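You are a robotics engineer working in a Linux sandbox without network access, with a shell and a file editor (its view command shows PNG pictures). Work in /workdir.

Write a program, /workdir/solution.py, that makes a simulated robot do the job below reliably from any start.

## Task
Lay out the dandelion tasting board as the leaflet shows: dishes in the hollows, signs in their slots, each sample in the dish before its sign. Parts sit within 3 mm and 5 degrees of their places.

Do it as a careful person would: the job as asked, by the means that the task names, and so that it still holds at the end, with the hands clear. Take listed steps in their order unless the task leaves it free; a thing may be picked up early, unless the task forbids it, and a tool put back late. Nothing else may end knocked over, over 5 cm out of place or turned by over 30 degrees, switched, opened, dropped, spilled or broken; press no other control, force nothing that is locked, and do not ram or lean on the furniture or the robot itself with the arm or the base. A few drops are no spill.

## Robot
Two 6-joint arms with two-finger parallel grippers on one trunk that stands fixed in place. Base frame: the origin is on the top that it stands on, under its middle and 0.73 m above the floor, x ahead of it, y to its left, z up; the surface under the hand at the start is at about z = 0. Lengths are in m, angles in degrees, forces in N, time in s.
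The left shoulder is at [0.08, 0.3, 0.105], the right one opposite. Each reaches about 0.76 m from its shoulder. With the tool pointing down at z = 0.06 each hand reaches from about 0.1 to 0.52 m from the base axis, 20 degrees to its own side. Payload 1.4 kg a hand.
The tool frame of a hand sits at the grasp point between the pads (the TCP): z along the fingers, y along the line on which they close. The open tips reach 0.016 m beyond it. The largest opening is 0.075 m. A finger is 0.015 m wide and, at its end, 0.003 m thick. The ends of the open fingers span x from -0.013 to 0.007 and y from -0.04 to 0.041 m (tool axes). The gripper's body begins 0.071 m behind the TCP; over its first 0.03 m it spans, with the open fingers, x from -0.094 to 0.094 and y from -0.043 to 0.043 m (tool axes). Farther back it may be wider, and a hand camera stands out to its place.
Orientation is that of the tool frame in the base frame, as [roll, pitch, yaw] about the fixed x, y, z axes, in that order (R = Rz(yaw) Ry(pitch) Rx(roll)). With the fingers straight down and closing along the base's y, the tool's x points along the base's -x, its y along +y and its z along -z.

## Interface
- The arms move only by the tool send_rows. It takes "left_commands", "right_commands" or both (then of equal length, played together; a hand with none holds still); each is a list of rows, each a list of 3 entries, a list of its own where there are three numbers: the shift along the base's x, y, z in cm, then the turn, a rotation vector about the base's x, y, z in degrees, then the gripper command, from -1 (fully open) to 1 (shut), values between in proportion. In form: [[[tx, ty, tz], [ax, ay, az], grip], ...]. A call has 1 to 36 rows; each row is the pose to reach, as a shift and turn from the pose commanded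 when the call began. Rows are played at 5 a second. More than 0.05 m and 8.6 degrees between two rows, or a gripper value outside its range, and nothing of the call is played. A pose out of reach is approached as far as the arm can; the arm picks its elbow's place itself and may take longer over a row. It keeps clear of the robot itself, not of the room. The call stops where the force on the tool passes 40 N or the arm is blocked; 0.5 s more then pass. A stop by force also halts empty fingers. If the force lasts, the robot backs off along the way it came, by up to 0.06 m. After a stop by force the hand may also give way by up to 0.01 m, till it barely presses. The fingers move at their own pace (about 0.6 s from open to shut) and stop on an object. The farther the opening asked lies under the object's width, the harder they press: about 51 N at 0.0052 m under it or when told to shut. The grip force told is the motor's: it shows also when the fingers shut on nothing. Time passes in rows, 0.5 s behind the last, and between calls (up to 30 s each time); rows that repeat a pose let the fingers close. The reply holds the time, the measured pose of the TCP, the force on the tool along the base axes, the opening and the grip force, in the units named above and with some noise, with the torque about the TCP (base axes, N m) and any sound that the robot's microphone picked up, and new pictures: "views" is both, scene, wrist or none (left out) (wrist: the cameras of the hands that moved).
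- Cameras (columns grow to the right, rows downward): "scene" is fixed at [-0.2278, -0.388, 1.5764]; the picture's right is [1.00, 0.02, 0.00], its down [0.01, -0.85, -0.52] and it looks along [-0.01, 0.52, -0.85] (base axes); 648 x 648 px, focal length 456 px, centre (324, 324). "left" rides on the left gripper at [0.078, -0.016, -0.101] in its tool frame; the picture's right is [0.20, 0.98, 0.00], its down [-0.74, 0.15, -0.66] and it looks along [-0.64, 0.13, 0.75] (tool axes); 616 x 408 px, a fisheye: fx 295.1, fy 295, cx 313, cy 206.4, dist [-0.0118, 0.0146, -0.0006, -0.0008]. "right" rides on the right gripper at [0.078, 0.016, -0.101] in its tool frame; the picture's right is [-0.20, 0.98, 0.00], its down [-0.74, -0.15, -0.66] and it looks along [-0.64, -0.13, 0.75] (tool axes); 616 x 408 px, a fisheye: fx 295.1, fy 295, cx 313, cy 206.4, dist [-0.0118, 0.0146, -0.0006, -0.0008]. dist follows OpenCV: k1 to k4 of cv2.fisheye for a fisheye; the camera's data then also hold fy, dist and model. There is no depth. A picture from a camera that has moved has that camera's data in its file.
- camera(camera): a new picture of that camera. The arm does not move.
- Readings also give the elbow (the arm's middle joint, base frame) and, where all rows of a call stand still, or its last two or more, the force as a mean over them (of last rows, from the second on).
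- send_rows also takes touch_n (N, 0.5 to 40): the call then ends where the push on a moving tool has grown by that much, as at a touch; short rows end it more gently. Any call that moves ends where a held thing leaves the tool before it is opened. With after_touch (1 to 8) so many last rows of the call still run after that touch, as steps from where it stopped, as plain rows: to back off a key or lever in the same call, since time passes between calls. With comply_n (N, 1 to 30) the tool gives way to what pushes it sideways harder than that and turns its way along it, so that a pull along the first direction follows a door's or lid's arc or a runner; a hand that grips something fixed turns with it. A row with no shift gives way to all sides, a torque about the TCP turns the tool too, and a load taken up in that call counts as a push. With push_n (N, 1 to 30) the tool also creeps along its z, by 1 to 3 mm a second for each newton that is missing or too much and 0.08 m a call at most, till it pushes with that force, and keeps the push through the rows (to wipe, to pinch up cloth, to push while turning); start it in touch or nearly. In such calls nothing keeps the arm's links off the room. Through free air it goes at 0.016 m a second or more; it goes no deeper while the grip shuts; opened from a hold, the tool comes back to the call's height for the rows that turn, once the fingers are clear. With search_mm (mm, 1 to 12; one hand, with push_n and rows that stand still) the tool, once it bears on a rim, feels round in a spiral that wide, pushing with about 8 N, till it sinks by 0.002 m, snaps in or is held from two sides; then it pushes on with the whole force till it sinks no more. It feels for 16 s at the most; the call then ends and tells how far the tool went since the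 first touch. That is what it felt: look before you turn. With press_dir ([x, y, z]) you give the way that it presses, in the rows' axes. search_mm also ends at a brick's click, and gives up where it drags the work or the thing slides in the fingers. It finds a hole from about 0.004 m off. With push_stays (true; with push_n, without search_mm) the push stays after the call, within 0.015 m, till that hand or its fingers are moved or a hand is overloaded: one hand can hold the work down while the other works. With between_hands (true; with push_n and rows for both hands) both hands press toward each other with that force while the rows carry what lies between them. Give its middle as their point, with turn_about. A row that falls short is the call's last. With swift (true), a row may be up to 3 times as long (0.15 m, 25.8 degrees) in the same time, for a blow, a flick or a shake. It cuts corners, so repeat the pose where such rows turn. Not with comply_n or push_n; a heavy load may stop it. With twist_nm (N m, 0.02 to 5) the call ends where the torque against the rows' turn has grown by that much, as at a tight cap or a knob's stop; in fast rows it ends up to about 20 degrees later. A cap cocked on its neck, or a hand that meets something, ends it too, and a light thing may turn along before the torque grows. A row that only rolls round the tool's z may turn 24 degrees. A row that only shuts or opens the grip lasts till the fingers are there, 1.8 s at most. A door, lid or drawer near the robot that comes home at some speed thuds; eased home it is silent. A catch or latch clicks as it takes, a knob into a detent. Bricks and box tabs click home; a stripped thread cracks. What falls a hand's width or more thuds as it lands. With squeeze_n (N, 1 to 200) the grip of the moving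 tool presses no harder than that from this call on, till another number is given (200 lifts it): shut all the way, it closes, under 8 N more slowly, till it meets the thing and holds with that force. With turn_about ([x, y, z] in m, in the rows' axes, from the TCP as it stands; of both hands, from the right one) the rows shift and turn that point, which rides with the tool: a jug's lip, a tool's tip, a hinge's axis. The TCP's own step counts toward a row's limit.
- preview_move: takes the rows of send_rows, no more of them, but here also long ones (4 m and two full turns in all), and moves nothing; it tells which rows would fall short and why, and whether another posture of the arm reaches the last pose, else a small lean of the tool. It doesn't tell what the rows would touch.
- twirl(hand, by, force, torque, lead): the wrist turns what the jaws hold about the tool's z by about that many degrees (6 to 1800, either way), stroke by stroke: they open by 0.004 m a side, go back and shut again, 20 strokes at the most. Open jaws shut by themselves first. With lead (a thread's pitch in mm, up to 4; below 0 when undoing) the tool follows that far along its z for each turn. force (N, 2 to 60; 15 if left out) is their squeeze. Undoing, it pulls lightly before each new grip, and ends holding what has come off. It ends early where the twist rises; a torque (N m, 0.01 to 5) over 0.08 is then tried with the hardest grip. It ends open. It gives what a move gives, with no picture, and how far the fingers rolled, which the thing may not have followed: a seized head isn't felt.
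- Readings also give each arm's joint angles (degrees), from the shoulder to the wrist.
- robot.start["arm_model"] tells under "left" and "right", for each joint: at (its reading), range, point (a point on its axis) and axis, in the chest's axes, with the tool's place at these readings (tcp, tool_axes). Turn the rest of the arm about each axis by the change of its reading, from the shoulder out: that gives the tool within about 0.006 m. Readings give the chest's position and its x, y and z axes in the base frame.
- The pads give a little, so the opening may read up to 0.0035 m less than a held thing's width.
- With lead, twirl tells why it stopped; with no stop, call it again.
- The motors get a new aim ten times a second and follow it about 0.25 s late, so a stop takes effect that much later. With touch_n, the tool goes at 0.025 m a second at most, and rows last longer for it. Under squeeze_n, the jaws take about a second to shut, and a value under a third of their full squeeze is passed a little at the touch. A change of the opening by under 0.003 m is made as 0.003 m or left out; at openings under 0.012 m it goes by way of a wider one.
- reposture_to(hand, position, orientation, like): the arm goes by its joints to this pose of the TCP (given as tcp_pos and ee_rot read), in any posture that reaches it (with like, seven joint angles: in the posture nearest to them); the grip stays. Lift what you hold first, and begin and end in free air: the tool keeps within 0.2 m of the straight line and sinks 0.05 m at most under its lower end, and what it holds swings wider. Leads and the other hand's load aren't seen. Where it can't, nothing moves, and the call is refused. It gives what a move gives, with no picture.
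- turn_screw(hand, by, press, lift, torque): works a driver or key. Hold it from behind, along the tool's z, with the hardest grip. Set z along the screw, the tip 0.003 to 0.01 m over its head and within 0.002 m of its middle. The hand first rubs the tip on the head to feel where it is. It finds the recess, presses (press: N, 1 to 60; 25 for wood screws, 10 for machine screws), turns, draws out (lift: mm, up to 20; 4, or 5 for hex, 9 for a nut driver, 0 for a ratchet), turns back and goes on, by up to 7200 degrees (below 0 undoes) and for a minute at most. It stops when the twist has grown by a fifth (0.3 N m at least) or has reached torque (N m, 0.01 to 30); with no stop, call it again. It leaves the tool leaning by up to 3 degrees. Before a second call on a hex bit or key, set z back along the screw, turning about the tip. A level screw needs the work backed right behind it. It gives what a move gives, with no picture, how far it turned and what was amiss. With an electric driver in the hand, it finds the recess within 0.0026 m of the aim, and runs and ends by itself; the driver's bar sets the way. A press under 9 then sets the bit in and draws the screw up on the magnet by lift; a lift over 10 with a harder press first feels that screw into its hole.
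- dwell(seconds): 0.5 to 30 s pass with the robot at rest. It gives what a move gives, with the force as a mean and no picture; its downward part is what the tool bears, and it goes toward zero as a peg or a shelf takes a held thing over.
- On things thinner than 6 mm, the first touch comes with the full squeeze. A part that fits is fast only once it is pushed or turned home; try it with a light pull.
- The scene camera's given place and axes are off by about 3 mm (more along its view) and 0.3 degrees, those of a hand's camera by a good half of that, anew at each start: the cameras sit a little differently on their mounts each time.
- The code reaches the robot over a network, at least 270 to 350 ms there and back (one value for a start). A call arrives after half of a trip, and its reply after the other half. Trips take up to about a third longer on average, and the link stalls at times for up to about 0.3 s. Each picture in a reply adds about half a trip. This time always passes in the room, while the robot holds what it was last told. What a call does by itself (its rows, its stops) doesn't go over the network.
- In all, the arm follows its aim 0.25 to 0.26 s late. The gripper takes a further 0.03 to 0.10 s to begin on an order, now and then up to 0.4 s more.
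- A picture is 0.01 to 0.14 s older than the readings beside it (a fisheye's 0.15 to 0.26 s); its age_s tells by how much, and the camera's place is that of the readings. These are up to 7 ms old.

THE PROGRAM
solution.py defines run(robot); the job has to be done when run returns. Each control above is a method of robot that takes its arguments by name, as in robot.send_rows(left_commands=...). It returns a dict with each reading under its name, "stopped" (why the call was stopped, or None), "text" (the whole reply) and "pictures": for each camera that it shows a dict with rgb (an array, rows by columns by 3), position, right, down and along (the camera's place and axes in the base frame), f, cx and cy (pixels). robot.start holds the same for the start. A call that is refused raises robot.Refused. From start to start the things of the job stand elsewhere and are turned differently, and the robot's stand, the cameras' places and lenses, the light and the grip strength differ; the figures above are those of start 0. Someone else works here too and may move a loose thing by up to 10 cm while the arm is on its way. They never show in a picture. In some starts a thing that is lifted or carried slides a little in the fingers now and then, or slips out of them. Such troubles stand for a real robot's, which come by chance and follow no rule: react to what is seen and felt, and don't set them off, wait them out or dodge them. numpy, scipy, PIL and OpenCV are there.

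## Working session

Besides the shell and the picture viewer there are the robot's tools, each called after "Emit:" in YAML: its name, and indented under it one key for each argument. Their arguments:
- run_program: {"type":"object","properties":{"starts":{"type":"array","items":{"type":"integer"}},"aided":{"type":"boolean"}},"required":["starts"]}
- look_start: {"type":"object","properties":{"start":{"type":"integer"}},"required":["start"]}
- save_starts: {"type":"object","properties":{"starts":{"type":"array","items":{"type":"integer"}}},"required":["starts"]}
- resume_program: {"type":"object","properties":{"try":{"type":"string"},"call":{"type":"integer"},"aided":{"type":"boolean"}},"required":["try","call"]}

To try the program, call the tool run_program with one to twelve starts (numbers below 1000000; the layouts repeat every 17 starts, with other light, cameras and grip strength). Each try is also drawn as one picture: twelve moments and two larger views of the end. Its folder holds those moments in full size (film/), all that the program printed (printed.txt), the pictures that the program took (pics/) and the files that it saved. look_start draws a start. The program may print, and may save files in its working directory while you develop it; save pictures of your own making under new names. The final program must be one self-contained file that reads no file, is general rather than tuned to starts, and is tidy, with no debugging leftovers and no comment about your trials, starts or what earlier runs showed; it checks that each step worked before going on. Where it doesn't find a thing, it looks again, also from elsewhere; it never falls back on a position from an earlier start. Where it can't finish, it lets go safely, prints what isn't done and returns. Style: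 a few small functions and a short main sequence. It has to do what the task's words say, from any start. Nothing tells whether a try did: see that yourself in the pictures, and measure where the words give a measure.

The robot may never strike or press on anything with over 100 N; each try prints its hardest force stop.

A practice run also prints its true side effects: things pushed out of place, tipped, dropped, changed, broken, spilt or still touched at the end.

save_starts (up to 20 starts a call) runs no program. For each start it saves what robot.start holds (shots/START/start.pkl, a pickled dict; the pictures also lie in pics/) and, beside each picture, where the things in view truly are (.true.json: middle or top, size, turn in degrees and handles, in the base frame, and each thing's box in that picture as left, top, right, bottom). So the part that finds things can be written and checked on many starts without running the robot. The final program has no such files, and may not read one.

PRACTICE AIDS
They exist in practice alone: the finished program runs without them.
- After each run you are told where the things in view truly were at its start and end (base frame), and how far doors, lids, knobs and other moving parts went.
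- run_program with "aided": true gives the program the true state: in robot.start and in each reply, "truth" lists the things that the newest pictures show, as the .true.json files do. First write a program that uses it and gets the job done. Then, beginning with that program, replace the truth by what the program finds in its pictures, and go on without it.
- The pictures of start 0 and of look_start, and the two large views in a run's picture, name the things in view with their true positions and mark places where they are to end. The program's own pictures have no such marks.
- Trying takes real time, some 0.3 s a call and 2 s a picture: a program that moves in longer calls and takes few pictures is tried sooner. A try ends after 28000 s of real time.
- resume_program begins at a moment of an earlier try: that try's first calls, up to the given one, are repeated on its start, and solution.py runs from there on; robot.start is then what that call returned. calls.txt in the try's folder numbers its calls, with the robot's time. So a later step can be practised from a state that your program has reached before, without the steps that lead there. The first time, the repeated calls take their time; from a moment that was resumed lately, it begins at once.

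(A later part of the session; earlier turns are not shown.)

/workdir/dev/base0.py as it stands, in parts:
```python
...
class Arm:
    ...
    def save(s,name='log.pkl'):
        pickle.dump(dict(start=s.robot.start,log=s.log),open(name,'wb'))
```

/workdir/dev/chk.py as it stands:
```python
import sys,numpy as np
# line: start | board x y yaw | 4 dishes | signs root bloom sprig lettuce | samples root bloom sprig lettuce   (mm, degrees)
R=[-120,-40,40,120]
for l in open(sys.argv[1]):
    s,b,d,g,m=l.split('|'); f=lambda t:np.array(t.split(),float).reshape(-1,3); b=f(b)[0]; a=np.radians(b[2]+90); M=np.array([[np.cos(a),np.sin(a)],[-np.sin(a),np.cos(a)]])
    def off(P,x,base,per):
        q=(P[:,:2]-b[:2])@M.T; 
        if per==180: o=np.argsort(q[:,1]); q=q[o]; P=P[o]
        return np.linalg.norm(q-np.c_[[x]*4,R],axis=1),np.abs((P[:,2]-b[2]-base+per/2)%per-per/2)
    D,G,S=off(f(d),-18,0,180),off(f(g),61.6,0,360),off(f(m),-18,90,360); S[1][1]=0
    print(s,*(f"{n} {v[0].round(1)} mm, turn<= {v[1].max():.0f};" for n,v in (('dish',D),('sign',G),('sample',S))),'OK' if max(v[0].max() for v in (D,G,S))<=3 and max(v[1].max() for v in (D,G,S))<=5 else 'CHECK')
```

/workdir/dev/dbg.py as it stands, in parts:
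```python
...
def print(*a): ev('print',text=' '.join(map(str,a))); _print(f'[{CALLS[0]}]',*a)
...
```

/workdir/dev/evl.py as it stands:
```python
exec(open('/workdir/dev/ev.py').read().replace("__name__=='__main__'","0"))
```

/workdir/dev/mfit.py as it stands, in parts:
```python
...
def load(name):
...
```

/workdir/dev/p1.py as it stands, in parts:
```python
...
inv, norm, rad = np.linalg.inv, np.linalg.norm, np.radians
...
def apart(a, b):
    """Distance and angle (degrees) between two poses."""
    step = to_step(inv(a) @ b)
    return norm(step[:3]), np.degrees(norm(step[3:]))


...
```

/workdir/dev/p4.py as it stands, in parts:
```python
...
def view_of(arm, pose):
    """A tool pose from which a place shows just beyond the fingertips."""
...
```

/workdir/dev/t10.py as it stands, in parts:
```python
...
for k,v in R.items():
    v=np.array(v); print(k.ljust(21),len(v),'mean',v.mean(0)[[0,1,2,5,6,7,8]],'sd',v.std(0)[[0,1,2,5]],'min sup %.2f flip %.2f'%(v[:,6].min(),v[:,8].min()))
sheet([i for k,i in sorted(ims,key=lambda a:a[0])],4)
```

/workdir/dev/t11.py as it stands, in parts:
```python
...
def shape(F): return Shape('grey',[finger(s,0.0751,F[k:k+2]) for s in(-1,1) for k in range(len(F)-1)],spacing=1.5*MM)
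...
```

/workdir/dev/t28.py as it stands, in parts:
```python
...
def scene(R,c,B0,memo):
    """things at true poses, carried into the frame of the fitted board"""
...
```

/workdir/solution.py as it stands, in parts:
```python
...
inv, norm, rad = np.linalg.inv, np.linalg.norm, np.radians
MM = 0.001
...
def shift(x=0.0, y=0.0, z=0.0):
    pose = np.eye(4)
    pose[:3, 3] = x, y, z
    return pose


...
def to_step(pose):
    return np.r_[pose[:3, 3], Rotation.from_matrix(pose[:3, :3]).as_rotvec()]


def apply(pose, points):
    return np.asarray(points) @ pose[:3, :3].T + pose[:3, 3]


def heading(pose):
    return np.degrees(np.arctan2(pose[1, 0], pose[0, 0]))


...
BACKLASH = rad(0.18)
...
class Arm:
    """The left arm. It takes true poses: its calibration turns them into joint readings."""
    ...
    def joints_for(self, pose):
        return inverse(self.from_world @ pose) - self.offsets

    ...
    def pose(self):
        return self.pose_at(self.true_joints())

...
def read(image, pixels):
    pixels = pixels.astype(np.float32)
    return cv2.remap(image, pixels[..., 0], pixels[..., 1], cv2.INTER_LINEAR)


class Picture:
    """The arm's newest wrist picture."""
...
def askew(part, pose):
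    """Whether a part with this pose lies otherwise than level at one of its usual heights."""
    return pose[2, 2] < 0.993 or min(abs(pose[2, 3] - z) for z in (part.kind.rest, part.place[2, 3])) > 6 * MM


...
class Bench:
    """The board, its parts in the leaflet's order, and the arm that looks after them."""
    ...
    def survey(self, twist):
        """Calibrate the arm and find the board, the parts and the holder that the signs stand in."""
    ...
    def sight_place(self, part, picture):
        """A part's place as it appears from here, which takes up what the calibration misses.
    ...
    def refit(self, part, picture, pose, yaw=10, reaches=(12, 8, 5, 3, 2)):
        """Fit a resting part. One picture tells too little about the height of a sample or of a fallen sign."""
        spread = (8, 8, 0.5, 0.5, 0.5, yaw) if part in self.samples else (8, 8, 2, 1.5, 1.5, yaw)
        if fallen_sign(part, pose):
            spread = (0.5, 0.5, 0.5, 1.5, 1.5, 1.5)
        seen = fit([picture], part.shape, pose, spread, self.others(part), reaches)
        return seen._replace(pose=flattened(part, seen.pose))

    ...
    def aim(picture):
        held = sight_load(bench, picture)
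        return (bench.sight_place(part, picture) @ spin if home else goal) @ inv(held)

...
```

```bash
cd /workdir; ls shots | head -40; ls runs/025_start186 runs/025_start186/film; for s in 16 33; do ls shots/$s shots/$s/pics 2>/dev/null; done; python3 - <<E
import json,glob
for f in glob.glob('/workdir/shots/16/pics/*scene.true.json'):
    d=json.load(open(f)); print(json.dumps(d)[:900])
E
cat runs/025_start180/calls.txt | grep -n preview | tail -20; cat dev/lg.py | head -40
```

```text
0
1
10
11
12
13
14
15
16
2
3
4
5
6
7
8
9
runs/025_start186:
calls.txt
film
film.png
pics
printed.txt
solution.py

runs/025_start186/film:
00_0s.png
01_33s.png
02_74s.png
03_162s.png
04_208s.png
05_261s.png
06_335s.png
07_423s.png
08_527s.png
09_722s.png
10_896s.png
11_1099s.png
shots/16:
pics
start.pkl

shots/16/pics:
000_left.json
000_left.png
000_left.true.json
000_right.json
000_right.png
000_right.true.json
000_scene.json
000_scene.png
000_scene.true.json
{"time_s": 0.0, "things": [{"name": "tasting board", "centre": [0.403, 0.32, 0.013], "size": [0.34, 0.17, 0.026], "yaw": -93.0, "tilt": 0, "foot_top_z": [0.0, 0.026], "box": [102, 250, 174, 274]}, {"name": "tasting dish", "centre": [0.283, 0.552, 0.011], "size": [0.052, 0.104, 0.022], "yaw": -83.0, "tilt": 0, "foot_top_z": [0.0, 0.022], "box": [118, 273, 144, 282]}, {"name": "lettuce sign", "centre": [0.389, 0.045, 0.038], "size": [0.046, 0.006, 0.064], "yaw": -90.0, "tilt": 0, "foot_top_z": [0.006, 0.07], "box": [169, 238, 175, 248]}, {"name": "tasting dish", "centre": [0.276, 0.664, 0.011], "size": [0.052, 0.104, 0.022], "yaw": -94.0, "tilt": 0, "foot_top_z": [0.0, 0.022], "box": [103, 280, 130, 290]}, {"name": "leaf sign", "centre": [0.445, 0.105, 0.038], "size": [0.046, 0.006, 0.064], "yaw": -90.0, "tilt": 0, "foot_top_z": [0.006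, 0.07], "box": [153, 240, 160, 250]}, {"name": "dandel
119:119 428.1 s preview_move
120:120 428.6 s preview_move
138:138 490.8 s preview_move
139:139 491.1 s preview_move
158:158 550.4 s preview_move
159:159 550.8 s preview_move
179:179 615.9 s preview_move
180:180 616.2 s preview_move
200:200 682.6 s preview_move
201:201 683.0 s preview_move
220:220 748.0 s preview_move
221:221 748.5 s preview_move
240:240 809.5 s preview_move
241:241 809.8 s preview_move
261:261 877.3 s preview_move
262:262 877.7 s preview_move
281:281 937.9 s preview_move
282:282 938.3 s preview_move
299:299 983.8 s preview_move
300:300 984.1 s preview_move
exec(open('/workdir/dev/evl.py').read())
def brief(R,lo,hi,keep=('refit','slid')):
    L={}
    for e in R.ev:
        c=e['call']
        if not lo<=c<=hi: continue
        k=e['kind']; o=L.setdefault(c,[])
        if k=='call':
            r=e['reply']; w=[x for x in e['who'] if x not in('play','_r','call','run','lay','attempt','travel','swing','settle','slide')]
            o.append('/'.join(w[-2:]))
            if 'left_opening' in r: o.append('op%.1f'%(r['left_opening']*1000)+(' g%.0f'%r['left_grip_force'] if r['left_grip_force']>1 else '')+(' F%.0f'%norm(r['left_wrist_force']) if norm(r['left_wrist_force'])>3.5 else '')+(' STOP' if r['stopped'] else '')+(' SHORT' if 'out of reach' in r['text'] else '')+(' HEARD' if 'heard' in r['text'] or 'sound' in r['text'] else ''))
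        if k=='reach': o.append('miss%s z%.0f'%(str((e['miss']*1000).round(1)).replace('  ',' '),e['goal'][2,3]*1000)+(' sag%.1f'%np.degrees(np.abs(e['sag']).max()) if np.abs(e['sag']).max()>rad(1.2) else ''))
        if k=='print': o.append('PRINT '+e['text'][:60])
        if k=='lay': o.append('LAY '+e['name'])
        if k=='fit' and e['who'] in keep and e['pic']==c and sum('<' in x for x in o)<1:
            t=R.truth(c,e['shape'],e['pose']); x=''
            if t:
                m=apply(e['pose'],(0,0,SHP[e['shape']].high[2]/2)); x='e%s y%.0f t%s/%.0f'%(str(((m-t['centre'])*1000).round().astype(int)).replace('  ',' '),(heading(e['pose'])-t['yaw']-(0 if e['shape'] in SAMPLES else 90)+180)%360-180,t.get('tilt'),np.degrees(np.arccos(min(1,e['pose'][2,2]))))
            o.append('<%.2f %s>'%(e['support'],x))
    for c,o in L.items(): print(c,*o)
if __name__=='__main__':
    R=Run(sys.argv[1]); a=[int(v) for v in sys.argv[2:]]
    for lo,hi in zip(a[::2],a[1::2]): brief(R,lo,hi); print()
```

```bash
cd /workdir/runs/025_start180/pics; python3 - <<E
from PIL import Image, ImageDraw
import glob
fs=sorted(glob.glob('*_left.png'))[-40:]
for n,part in enumerate((fs[:20],fs[20:])):
    W=Image.new('RGB',(462*4,306*5))
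    for k,f in enumerate(part):
        im=Image.open(f).convert('RGB').resize((462,306)); ImageDraw.Draw(im).text((5,5),f,fill=(255,255,0)); W.paste(im,(462*(k%4),306*(k//4)))
    W.save(f'/tmp/s180_{n}.png')
E
```

```text
(no output)
```

View /tmp/s180_0.png

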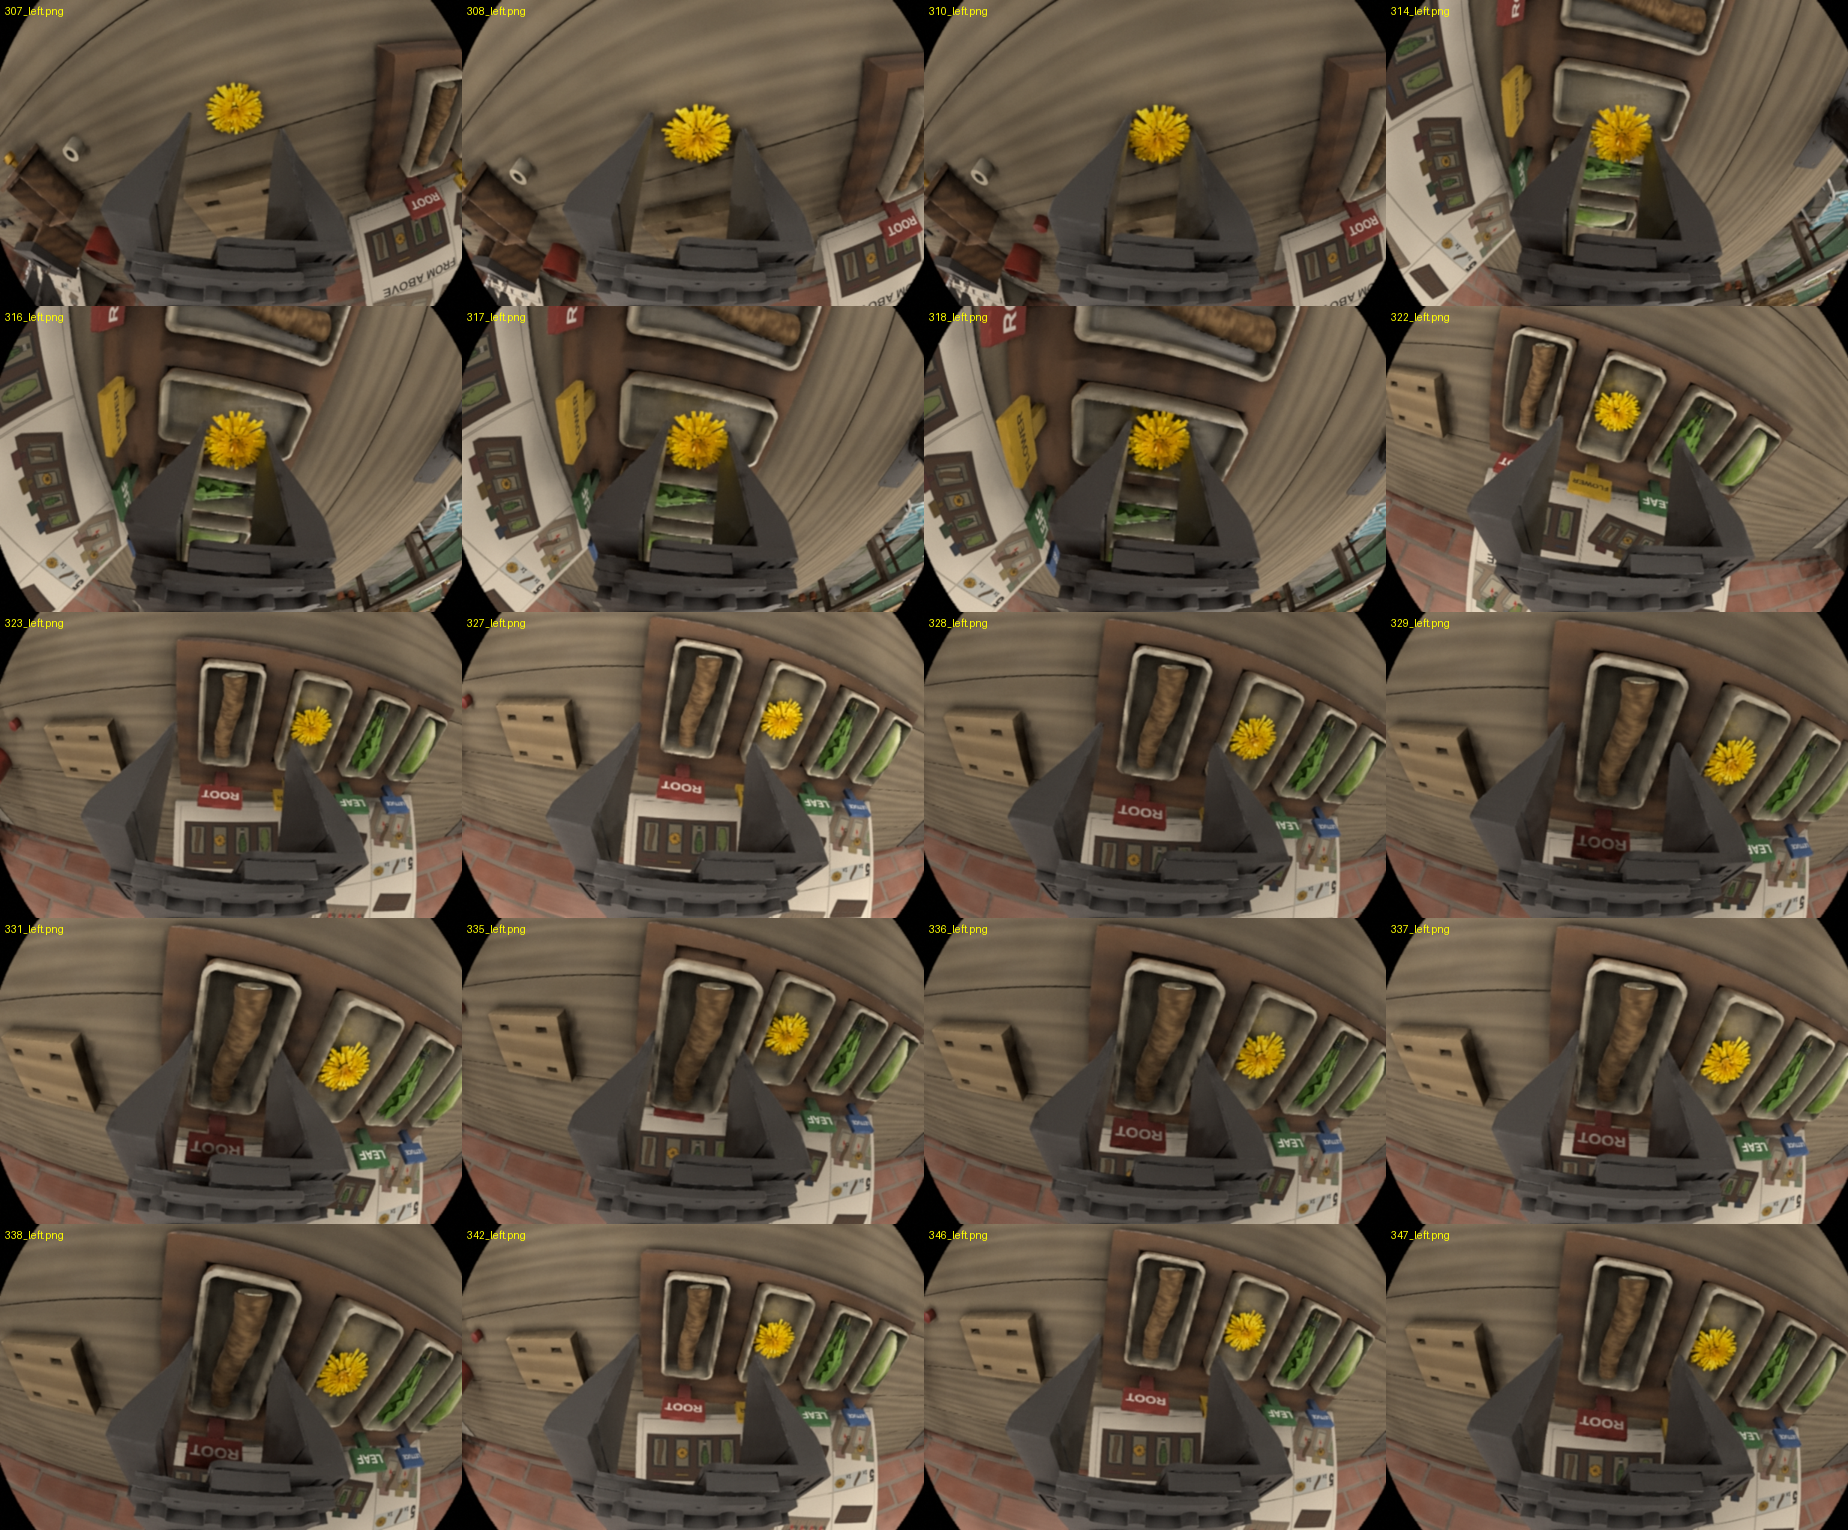

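View /tmp/s180_1.png

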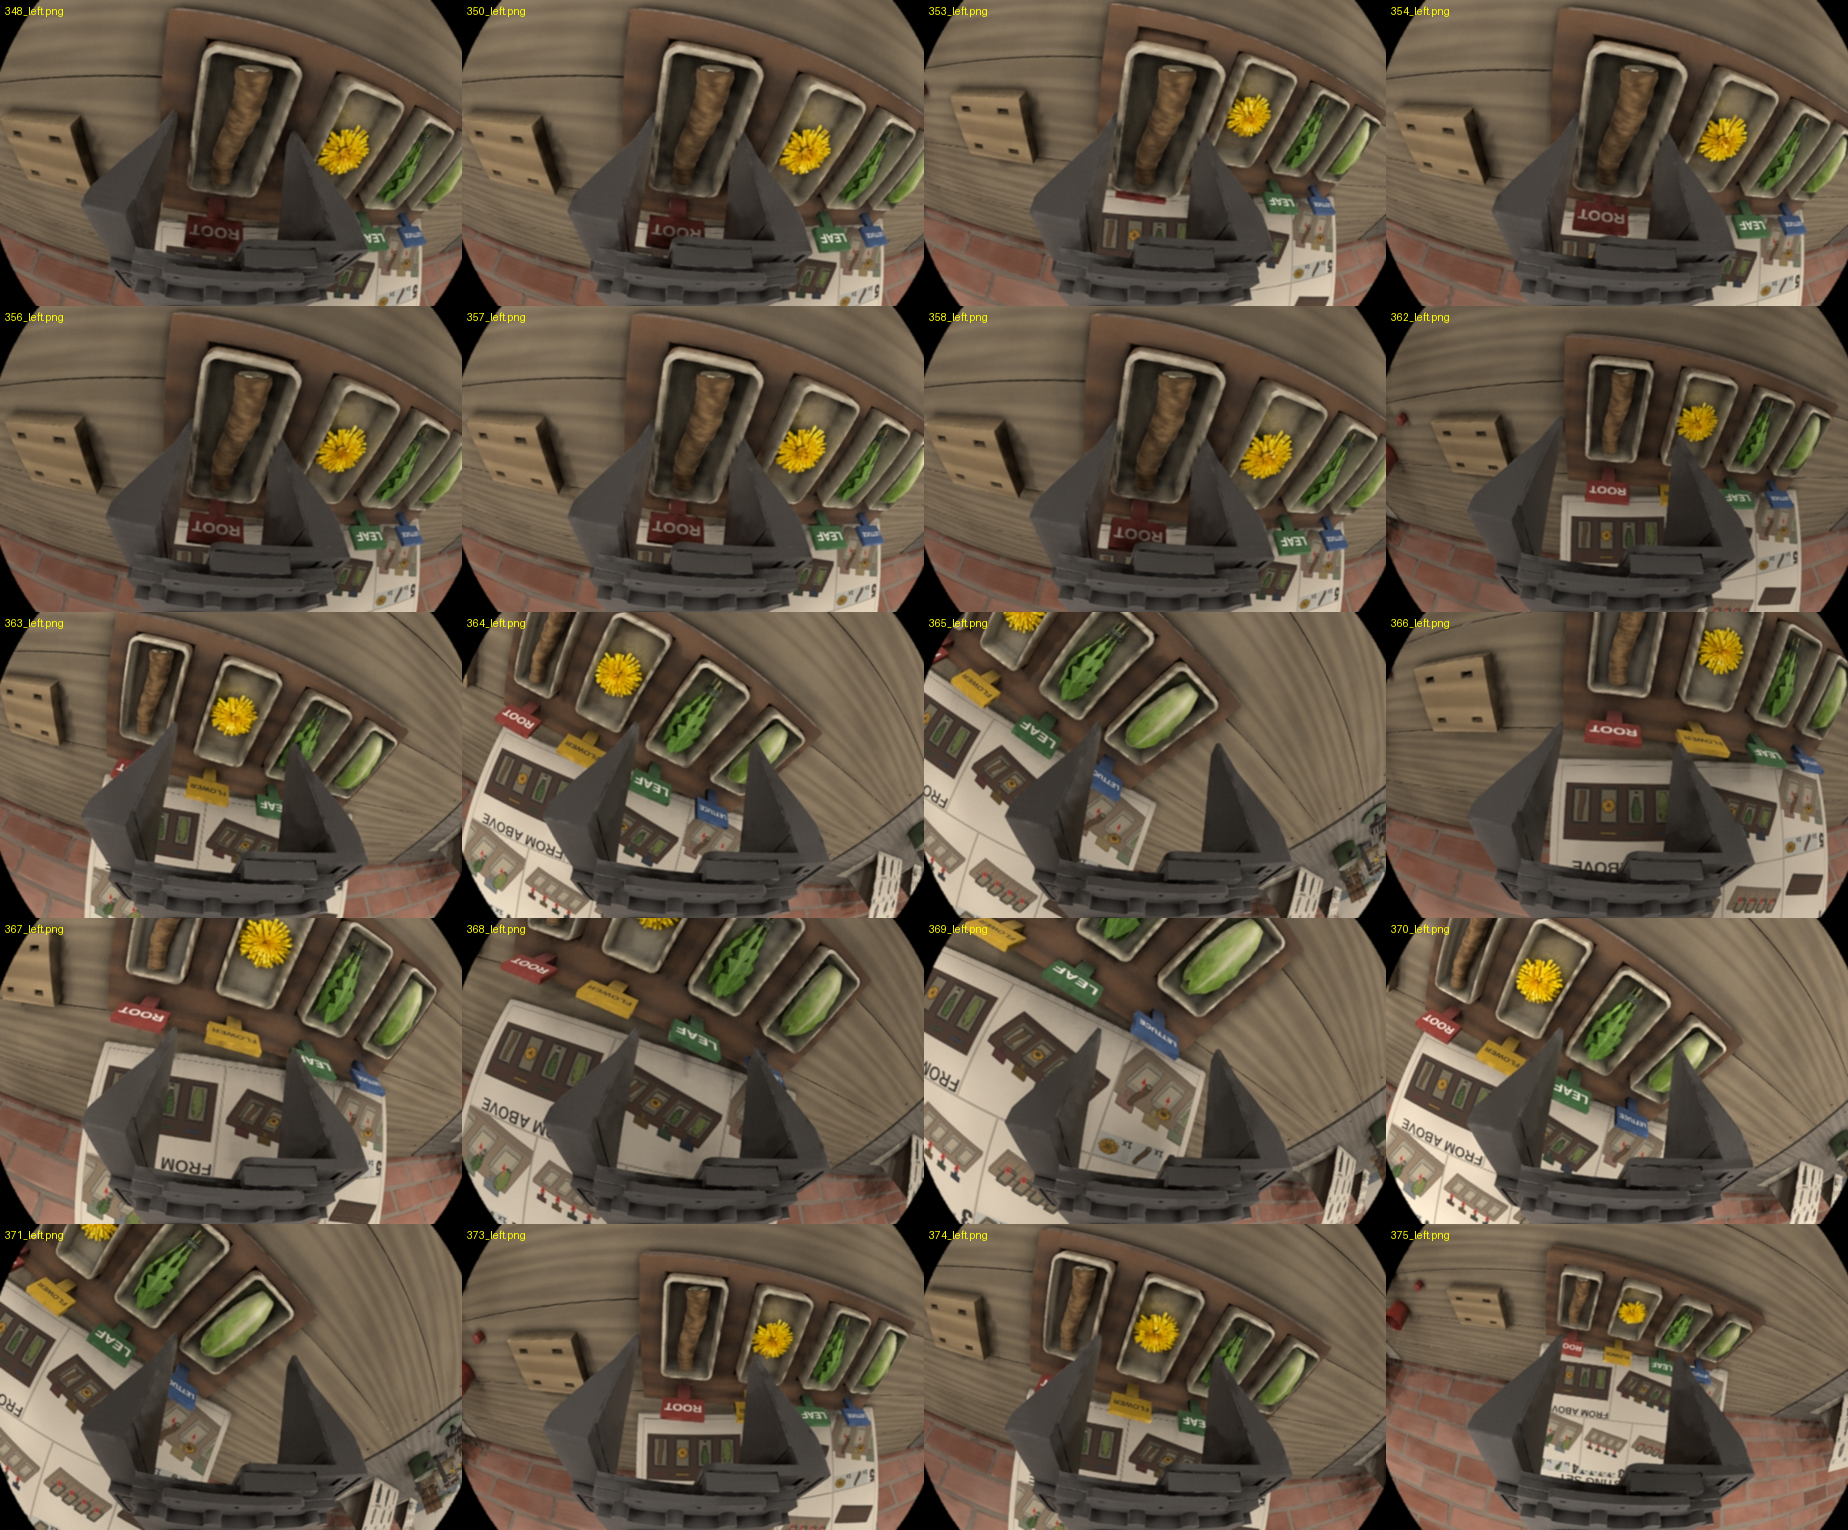

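```bash
cd /workdir/runs/025_start180/pics; cat 323_left.json; echo; ls | head -50 | tr '\n' ' '; cd /workdir/dev; ls; cat evl.py | head -70; cat dbg.py; cat mk.sh
```

```text
{"position": [0.2639, 0.2495, 0.2092], "right": [-0.0637, 0.9972, -0.0399], "down": [0.7191, 0.0736, 0.6911], "along": [0.692, 0.0153, -0.7217], "f": 295.1, "cx": 313.0, "cy": 206.4, "fy": 295.0, "dist": [-0.0118, 0.0146, -0.0006, -0.0008], "model": "fisheye", "age_s": 0.231}
000_left.json 000_left.png 000_right.json 000_right.png 000_scene.json 000_scene.png 001_left.json 001_left.png 003_left.json 003_left.png 004_left.json 004_left.png 006_left.json 006_left.png 007_left.json 007_left.png 009_left.json 009_left.png 010_left.json 010_left.png 012_left.json 012_left.png 013_left.json 013_left.png 015_left.json 015_left.png 016_left.json 016_left.png 018_left.json 018_left.png 019_left.json 019_left.png 021_left.json 021_left.png 022_left.json 022_left.png 024_left.json 024_left.png 026_left.json 026_left.png 029_left.json 029_left.png 033_left.json 033_left.png 035_left.json 035_left.png 036_left.json 036_left.png 039_left.json 039_left.png NOTES.md
a.txt
all_left0.png
all_left1.png
all_scene0.png
all_scene1.png
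b.txt
base0.py
bfit.py
c1.pkl
c13.pkl
c3.pkl
chk.py
d0.py
dbg.py
ds0.pkl
ds11.pkl
ds12.pkl
ds15.pkl
ds2.pkl
ds20.pkl
ds5.pkl
ds8.pkl
ds9.pkl
e1.py
e2.py
e3.py
e4.py
ed.py
ev.py
evl.py
fallen.pkl
fits.pkl
geo.py
kin.py
lay.py
lg.py
m.png
m1.py
m2.png
m2.py
m3.py
m4.py
m5.py
m6.py
mfit.py
mk.sh
mont.py
obs.pkl
obs.py
off.py
old17
old18
old20
old21
old23
old24
p1.py
p2.py
p3.py
p4.py
p4_old.py
p5.py
r24.txt
r25.txt
shp.py
sobs.pkl
summ.py
t1.py
t10.py
t11.py
t12.py
t13.py
t14.py
t15.py
t16.py
t17.py
t18.py
t19.py
t2.py
t20.py
t21.py
t22.py
t23.py
t24.py
t24h.py
t25.py
t26.py
t27.py
t28.py
t29.py
t3.py
t30.py
t31.py
t32.py
t33.py
t34.py
t35.py
t36.py
t37.py
t38.py
t39.py
t4.py
t40.py
t41.py
t42.py
t43.py
t44.py
t45.py
t46.py
t47.py
t48.py
t49.py
t5.py
t50.py
t51.py
t52.py
t53.py
t54.py
t55.py
t56.py
t57.py
t58.py
t59.py
t6.py
t7.py
t8.py
t9.py
vis.py
exec(open('/workdir/dev/ev.py').read().replace("__name__=='__main__'","0"))


# ================= development harness (not part of the final program)
import pickle, sys, time, traceback
EV=[]; CALLS=[0]; TR={}; SH={id(BOARD):'board',id(DISH):'dish',id(FINGERS):'fingers',**{id(v):k+' sign' for k,v in SIGNS.items()},**{id(v):k for k,v in SAMPLES.items()}}
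TN={'tasting board':'board','tasting dish':'dish','root sign':'root sign','flower sign':'bloom sign','leaf sign':'sprig sign','lettuce sign':'lettuce sign','lettuce heart':'lettuce','root stick':'root','dandelion leaf sprig':'sprig','dandelion bloom':'bloom'}
def ev(kind,**k): EV.append(dict(kind=kind,call=CALLS[0],**k))
class Spy:
    def __init__(s,r): s.r=r; s.start=r.start; s.Refused=r.Refused
    def __getattr__(s,n):
        def call(**k):
            r=getattr(s.r,n)(**k); CALLS[0]+=1
            ev('call',pic='left' in (r.get('pictures') or {}),reply={a:b for a,b in r.items() if a not in('pictures','truth')},n=len(k.get('left_commands',())),who=[f.name for f in traceback.extract_stack(limit=7)[:-1]])
            return r
        return call
_pi=Picture.__init__
def _pinit(s,arm):
    _pi(s,arm); s.id=CALLS[0]; ev('pic',view={**s.view,'rgb':None},n=CALLS[0]-(RESUME[1] if RESUME else 0),q=s.joints,opening=arm.opening(),truth=arm.reply.get('truth'))
Picture.__init__=_pinit
_fit=fit
def fit(picture,shape,pose,spread,others=(),*a,**k):
    f=_fit(picture,shape,pose,spread,others,*a,**k)
    ev('fit',pic=max(p.id for p in picture),npics=len(picture),shape=SH.get(id(shape)),start=pose,pose=f.pose,support=f.support,count=f.count,spread=spread,args=a,kw=k,others=[(SH.get(id(o.shape),o.name),o.pose) for o in others],who=sys._getframe(1).f_code.co_name)
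    return f
_reach=Arm.settle
def _r(s,goal,*a,**k):
    out=_reach(s,goal,*a,**k); ev('reach',miss=(s.pose()-goal)[:3,3],goal=goal,who=sys._getframe(1).f_code.co_name,sag=s.sag); return out
Arm.settle=_r
_print=print
def print(*a): ev('print',text=' '.join(map(str,a))); _print(f'[{CALLS[0]}]',*a)
BENCH=[]; _bi=Bench.__init__
def _binit(s,arm): _bi(s,arm); BENCH.append(s)
Bench.__init__=_binit
def snapshot(b): return dict(errors=b.arm.errors,first=b.arm.first_joints,mount=b.arm.given_mount,board=b.board.pose,holder=b.holder.pose,parts=[p.pose for p in b.parts],signs=[p.name for p in b.signs],arm={k:getattr(b.arm,k) for k in ('aim','sent','sag','gap','slack','squeeze')})
_lay=lay
def lay(b,part,*a,**k):
    ev('lay',name=part.name,state=snapshot(b))
    if ONLY and not ONLY(b,part): return True
    return _lay(b,part,*a,**k)
def report(truth):
    T=[(TN[t['name']],t) for t in truth if t['name'] in TN]; b=[t for n,t in T if n=='board'][0]; B=placed(*b['centre'][:2],0,b['yaw']+90); o=[]
    for n,t in sorted(T,key=lambda a:(a[0]!='dish','sign' not in a[0],a[1]['centre'][1])):
        if n=='board': continue
        p=apply(inv(B),t['centre'])*1000; y=min(ROWS.values(),key=lambda y:abs(y*1000-p[1])) if n=='dish' else ROWS[n.split()[0]]
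        a=t['yaw']-b['yaw']-(90 if n in SAMPLES else 0); per=180 if n=='dish' else 360
        d=p[:2]-[1000*(SLOT_X if 'sign' in n else HOLLOW_X),y*1000]
        o.append(f"{n[:3]}{'S' if 'sign' in n else ''}"+('--' if norm(d)>60 else f"({d[0]:.1f},{d[1]:.1f},z{t['foot_top_z'][0]*1000:.0f},{(a+per/2)%per-per/2:.0f}d,t{t['tilt']})"))
    _print(' '.join(o))
ONLY=None; RESUME=None; DROP=(); PLAN={}; DROPPED=set()
_play=Arm.play
def play(s,path,view=False):
    b=BENCH[0] if BENCH else None; who=[f.name for f in traceback.extract_stack(limit=8)]
    if b and b.load and b.load.name in PLAN and 'carry_to' in who and PLAN[b.load.name][0] in who:
        f=PLAN.pop(b.load.name)[1]; rest=path[:-8] if view else path; k=int(f*(len(rest)-1))
        if k>30: _play(s,rest[:k-20]); rest=rest[k-20:]; k=20
        rows=s.rows([q+s.sag for q in (rest+rest[-1:]*4)[:k+4]]); g=max(-1,1-2*(s.opening()+.008)/WIDEST)
        for r in rows[k:k+3]: r[2]=g
        s.reply=s.robot.send_rows(left_commands=rows,views='none',squeeze_n=s.squeeze); s.sent=(rest+rest[-1:]*4)[k+3]+s.sag; s.aim=s.sent-s.sag
        _play(s,[s.aim]*5)
        raise Trouble('INJECTED drop of '+b.load.name)
    return _play(s,path,view)
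Arm.play=play
_run=run
def run(robot):
    spy=Spy(robot); t0=time.process_time()
    rng=np.random.default_rng(int(robot.start['pictures']['left']['rgb'].sum()))
    for kind in DROP:
        name=list(ROWS)[rng.integers(4)]; PLAN[{'dish':'dish for the %s','sign':'%s sign','sample':'%s'}[kind]%name]=('rise',rng.uniform(.6,1)) if rng.random()<.15 else ('travel',rng.uniform(.1,.95))
    DROPPED.update(PLAN); _print(PLAN and list(PLAN))
    if RESUME:
        old=pickle.load(open(f'/workdir/runs/{RESUME[0]}/ev.pkl','rb'))['ev']; st=[e for e in old if e['kind']=='lay' and e['call']==RESUME[1]][0]['state']; CALLS[0]=RESUME[1]
        def survey(b,twist):
            a=b.arm; a.first_joints,a.given_mount=st['first'],st['mount']; a.__dict__.update(st['arm']); a.set_errors(st['errors']); b.board.pose=st['board']; b.holder.pose=st['holder']; b.signs.sort(key=lambda s:st['signs'].index(s.name))
            for p,q in zip(b.parts,st['parts']): p.pose=q
            return True
        Bench.survey=survey
    try: _run(spy)
    except Exception: _print(traceback.format_exc()[-900:])
    r=robot.send_rows(right_commands=[[[0,0,0],[0,0,0],-1]],views='both')
    for e in EV:
        for t in e.get('truth') or ():
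            if t['name']!='tasting dish': TR[t['name']]=t
    if 'truth' in r:
        names={t['name'] for t in r['truth']}; report(list(r['truth'])+[t for n,t in TR.items() if n not in names])
    pickle.dump(dict(ev=EV,state=snapshot(BENCH[0]),end=r.get('truth')),open('ev.pkl','wb'))
    _print('calls',CALLS[0],'pics',sum(e['kind']=='pic' for e in EV),'cpu %.0f'%(time.process_time()-t0))
#!/bin/bash
# mk.sh final | mk.sh dev "extra python"
cd /workdir/dev
if [ "$1" = final ]; then cat p1.py p2.py p3.py p4.py p5.py > ../solution.py
else cat p1.py p2.py p3.py p4.py p5.py dbg.py > ../solution.py; echo "$2" >> ../solution.py; fi
python3 -m py_compile ../solution.py && wc -l ../solution.py
```

```bash
cd /workdir/dev; cat > t60.py <<'E'
import sys,json,glob,pickle
from PIL import Image
exec(open('/workdir/solution.py').read())
S0=pickle.load(open('/workdir/shots/0/start.pkl','rb'))
class R0: start=S0
GM=Arm(R0).given_mount
def reply(f,opening=.075):
    v=json.load(open(f[:-3]+'json')); v['rgb']=np.array(Image.open(f).convert('RGB'))
    c=shift(*v['position']); c[:3,:3]=Rotation.from_matrix(np.c_[v['right'],v['down'],v['along']]).as_matrix()
    t=c@inv(GM)
    return dict(pictures={'left':v},left_tcp_pos=t[:3,3],left_ee_rot=Rotation.from_matrix(t[:3,:3]).as_euler('xyz',degrees=True),left_opening=opening)
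def replay(run):
    fs=sorted(glob.glob(f'/workdir/runs/{run}/pics/*_left.png'))
    class R: start=reply(fs[0])
    arm=Arm(R); it=iter(fs[1:])
    def swing(*goals):
        for g in goals:
            q=arm.joints_for(g); d=q[0]-arm.aim[0]; arm.aim=q
            if abs(d)>2*BACKLASH: arm.slack=-BACKLASH*np.sign(d)
        arm.reply=reply(next(it)); return Picture(arm)
    arm.swing=swing
    b=Bench(arm); b.survey(0)
    return b,fs
def pic(b,f,opening=.075):
    b.arm.reply=reply(f,opening); b.arm.slack=0; return Picture(b.arm)
if __name__=='__main__':
    b,fs=replay('025_start180'); print(b.board.pose[:3,3],heading(b.board.pose))
    for p in b.parts: p.pose=b.board.pose@p.place
    for n,k in ((323,0),(342,0),(362,0),(373,0),(363,1),(364,2),(365,3)):
        part=b.dishes[k]; part.pose=b.board.pose@part.place
        P=pic(b,f'/workdir/runs/025_start180/pics/{n}_left.png')
        seen=b.refit(part,P,part.pose); pose=seen.pose; part.pose=pose
        place=b.sight_place(part,P); local=inv(place)@pose; c=part.shape.corners; mv=(apply(local,c)-c)/MM
        print(n,k,'sup %.2f'%seen.support,seen.count,(to_step(local)*[1e3,1e3,1e3,57.3,57.3,57.3]).round(1),'maxz %.1f'%mv[:,2].max(),'askew',askew(part,pose), 'zworld %.1f'%(pose[2,3]*1000-20))
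        part.pose=b.board.pose@part.place
E
python3 t60.py
```

```text
[0.39275416 0.36653567 0.        ] -3.8082292412164414
323 0 sup 1.00 167 [-0.8  0.3  2.5 -0.2  1.6 -0.3] maxz 4.1 askew False zworld 2.0
342 0 sup 1.00 168 [-0.8  0.   2.1  0.1  1.7 -0.2] maxz 3.7 askew False zworld 2.2
362 0 sup 1.00 168 [-0.9  0.2  2.3 -0.2  1.7 -0.1] maxz 3.9 askew False zworld 2.4
373 0 sup 1.00 168 [-0.8  0.1  2.3 -0.1  1.5 -0.1] maxz 3.7 askew False zworld 2.5
363 1 sup 1.00 165 [ 0.8  0.2 -0.9 -0.1  0.5 -0.2] maxz -0.4 askew False zworld -0.1
364 2 sup 0.98 162 [-1.3  0.8  0.1 -1.1  0.6 -0. ] maxz 1.1 askew False zworld 0.2
365 3 sup 1.00 165 [ 0.6  0.4  0.1 -1.1  0.5 -0.5] maxz 1.0 askew False zworld 0.6
```

```bash
cd /workdir/dev; cat > chk2.py <<'E'
# like chk.py, but the board's rounded pose is refined (within its rounding) from the four signs, which have little play
import sys,numpy as np,itertools
R=np.array([-120,-40,40,120]); ALL=[]
for fn in sys.argv[1:]:
  for l in open(fn):
    s,b,d,g,m=l.split('|'); f=lambda t:np.array(t.split(),float).reshape(-1,3); b0=f(b)[0]
    def loc(P,b):
        a=np.radians(b[2]+90); return (P[:,:2]-b[:2])@np.array([[np.cos(a),np.sin(a)],[-np.sin(a),np.cos(a)]]).T
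    D=f(d); D=D[np.argsort(loc(D,b0)[:,1])]
    C=[b0+c for c in itertools.product(np.linspace(-.5,.5,7),np.linspace(-.5,.5,7),np.linspace(-.5,.5,11))]
    w=np.array([np.sum((loc(f(g),c)-np.c_[[61.6]*4,R])**2)/.55**2+np.sum((loc(D,c)-np.c_[[-18]*4,R])**2)/.8**2 for c in C]); w=np.exp(-.5*(w-w.min())); b=w@np.array(C)/w.sum()
    e=[loc(P,b)-np.c_[[x]*4,R] for P,x in ((D,-18),(f(g),61.6),(f(m),-18))]; ALL.append(e)
    n=[np.linalg.norm(v,axis=1) for v in e]; t=np.abs((f(m)[:,2]-b[2]-90+180)%360-180); t[1]=0
    print(s,'yaw %.1f'%b[2],'dish<=%.1f sign<=%.1f'%(n[0].max(),n[1].max()),'samples',n[2].round(1),'turn<=%.0f'%t.max(),'OK' if np.max(n)<=3 else 'OVER')
A=np.array(ALL)
for k,n in enumerate(('dish','sign','sample')): print(n,'mean',A[:,k].mean(0).round(1).tolist(),'sd',A[:,k].std(0).round(1).tolist())
E
python3 chk2.py r24.txt r25.txt
cat > t61.py <<'E'
exec(open('/workdir/dev/t60.py').read().split("if __name__")[0])
from multiprocessing import Pool
def one(run):
    b,fs=replay(run); out=[]
    for p in b.parts: p.pose=b.board.pose@p.place
    for f in fs[-13:-1]:
        P=pic(b,f); t=b.arm.pose()
        part=min(b.parts[:8],key=lambda p:apart(view_of(b.arm,p.pose@shift(z=p.shape.middle[2])),t)[0])
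        if apart(view_of(b.arm,part.pose@shift(z=part.shape.middle[2])),t)[0]>.025: continue
        seen=b.refit(part,P,part.pose); pose=seen.pose; part.pose=pose
        try: place=b.sight_place(part,P)
        except Trouble: continue
        local=inv(place)@pose; c=part.shape.corners; mv=(apply(local,c)-c)/MM
        out.append((run,f[-12:-9],part.name,seen.support,*(to_step(local)*[1e3,1e3,1e3,57.3,57.3,57.3]),mv[:,2].max()))
        part.pose=b.board.pose@part.place
    return out
if __name__=='__main__':
    runs=[r.split('/')[-1] for r in sorted(glob.glob('/workdir/runs/02[45]_*'))]
    cv2.setNumThreads(1)
    with Pool(4) as p: O=sum(p.map(one,runs),[])
    pickle.dump(O,open('t61.pkl','wb'))
    for name in sorted({o[2] for o in O}):
        A=np.array([o[3:] for o in O if o[2]==name]); print(name,len(A),'mean',A.mean(0).round(1),'sd',A.std(0).round(1),'max',np.sort(A[:,-1])[-5:].round(1))
E
nproc; time python3 t61.py
```

```text
170 yaw -81.3 dish<=1.6 sign<=0.9 samples [1.2 0.6 0.9 0.3] turn<=2 OK
171 yaw -86.3 dish<=1.1 sign<=0.7 samples [1.  2.1 2.2 1.1] turn<=1 OK
172 yaw -91.3 dish<=1.3 sign<=0.9 samples [1.3 1.2 1.7 1.2] turn<=0 OK
173 yaw -94.3 dish<=0.8 sign<=1.1 samples [1.2 2.2 0.6 0.8] turn<=0 OK
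174 yaw -93.6 dish<=1.4 sign<=1.4 samples [0.8 0.6 0.4 0.3] turn<=0 OK
175 yaw -91.9 dish<=1.2 sign<=0.7 samples [1.  2.7 0.6 2.3] turn<=1 OK
176 yaw -95.0 dish<=1.2 sign<=1.2 samples [0.6 2.1 1.4 0.5] turn<=0 OK
177 yaw -89.4 dish<=0.9 sign<=0.9 samples [2.1 0.9 0.7 0.5] turn<=1 OK
178 yaw -92.4 dish<=0.7 sign<=0.4 samples [1.  1.5 1.3 1.3] turn<=1 OK
179 yaw -94.4 dish<=1.4 sign<=0.8 samples [0.5 1.3 0.3 1.4] turn<=1 OK
180 yaw -94.3 dish<=0.7 sign<=0.7 samples [1.7 2.4 0.8 0.9] turn<=1 OK
181 yaw -92.3 dish<=1.0 sign<=0.8 samples [1.2 1.  0.8 1.4] turn<=2 OK
182 yaw -91.4 dish<=0.7 sign<=1.3 samples [1.7 1.1 1.1 0.6] turn<=1 OK
183 yaw -90.0 dish<=0.6 sign<=1.4 samples [0.6 1.9 0.6 2. ] turn<=1 OK
184 yaw -89.0 dish<=1.3 sign<=0.8 samples [1.8 0.4 2.3 1.2] turn<=1 OK
185 yaw -90.1 dish<=0.8 sign<=0.9 samples [2.2 0.7 0.8 1.6] turn<=0 OK
186 yaw -92.5 dish<=1.4 sign<=1.4 samples [1.  0.7 0.7 1.9] turn<=2 OK
187 yaw -81.2 dish<=1.4 sign<=0.7 samples [0.3 0.4 1.5 0.9] turn<=0 OK
188 yaw -86.4 dish<=0.7 sign<=0.7 samples [0.7 0.3 1.3 1.6] turn<=1 OK
189 yaw -91.3 dish<=1.6 sign<=0.9 samples [0.1 1.8 0.6 1.6] turn<=1 OK
dish mean [[-0.2, 0.1], [-0.4, -0.0], [-0.2, 0.3], [0.1, 0.4]] sd [[0.4, 0.5], [0.5, 0.3], [0.5, 0.5], [0.7, 0.5]]
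sign mean [[0.1, 0.1], [0.1, -0.1], [-0.1, -0.0], [-0.1, -0.1]] sd [[0.5, 0.4], [0.7, 0.2], [0.5, 0.3], [0.5, 0.4]]
sample mean [[0.2, 0.3], [-0.3, -0.1], [-0.2, 0.0], [-0.9, 0.2]] sd [[1.1, 0.5], [1.1, 0.9], [1.0, 0.6], [0.8, 0.6]]
2
bloom sign 20 mean [ 1.   0.1 -0.8 -1.8  0.   0.8 -0.3 -1.7] sd [0.  0.5 0.4 0.4 0.3 1.  0.6 0.4] max [-1.4 -1.4 -1.3 -1.3 -0.7]
dish for the bloom 40 mean [ 1.  -0.1 -0.6 -0.   0.1  0.8 -0.2  0.8] sd [0.  1.2 0.4 0.8 0.3 0.4 0.2 1.2] max [2.2 2.3 2.3 2.4 2.8]
dish for the lettuce 40 mean [ 1.  -0.1 -0.1  0.5 -0.7  0.4 -0.2  1.2] sd [0.  0.9 0.4 0.6 0.3 0.3 0.4 0.7] max [2.  2.1 2.1 3.6 3.6]
dish for the root 40 mean [ 1.  -0.8  0.5  1.3 -0.1  1.1 -0.2  2.4] sd [0.  1.  0.5 0.8 0.4 0.4 0.2 1.1] max [3.8 3.8 3.9 4.3 4.3]
dish for the sprig 40 mean [ 1.  -0.2  0.8 -0.  -0.5  0.7 -0.2  0.8] sd [0.  1.  0.5 0.7 0.4 0.4 0.2 1.1] max [2.6 2.6 2.9 3.  3. ]
lettuce sign 20 mean [ 0.9  0.3 -0.6 -1.6 -0.7  0.3 -1.4 -1.3] sd [0.  0.8 0.4 0.9 0.5 1.2 0.9 0.9] max [-0.8 -0.6 -0.5 -0.1  1.6]
root sign 20 mean [ 1.  -0.6  0.4 -0.8 -0.1  0.7 -0.  -0.7] sd [0.  0.5 0.3 0.5 0.3 0.9 0.5 0.5] max [-0.4 -0.3 -0.3  0.   0.1]
sprig sign 20 mean [ 0.9  0.7 -0.2 -2.3 -0.7  0.5 -1.3 -2. ] sd [0.  0.6 0.4 0.8 0.5 1.  0.7 0.7] max [-1.5 -1.4 -1.4 -1.  -0.7]
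real	5m16.117s
user	10m15.340s
sys	0m7.789s
```

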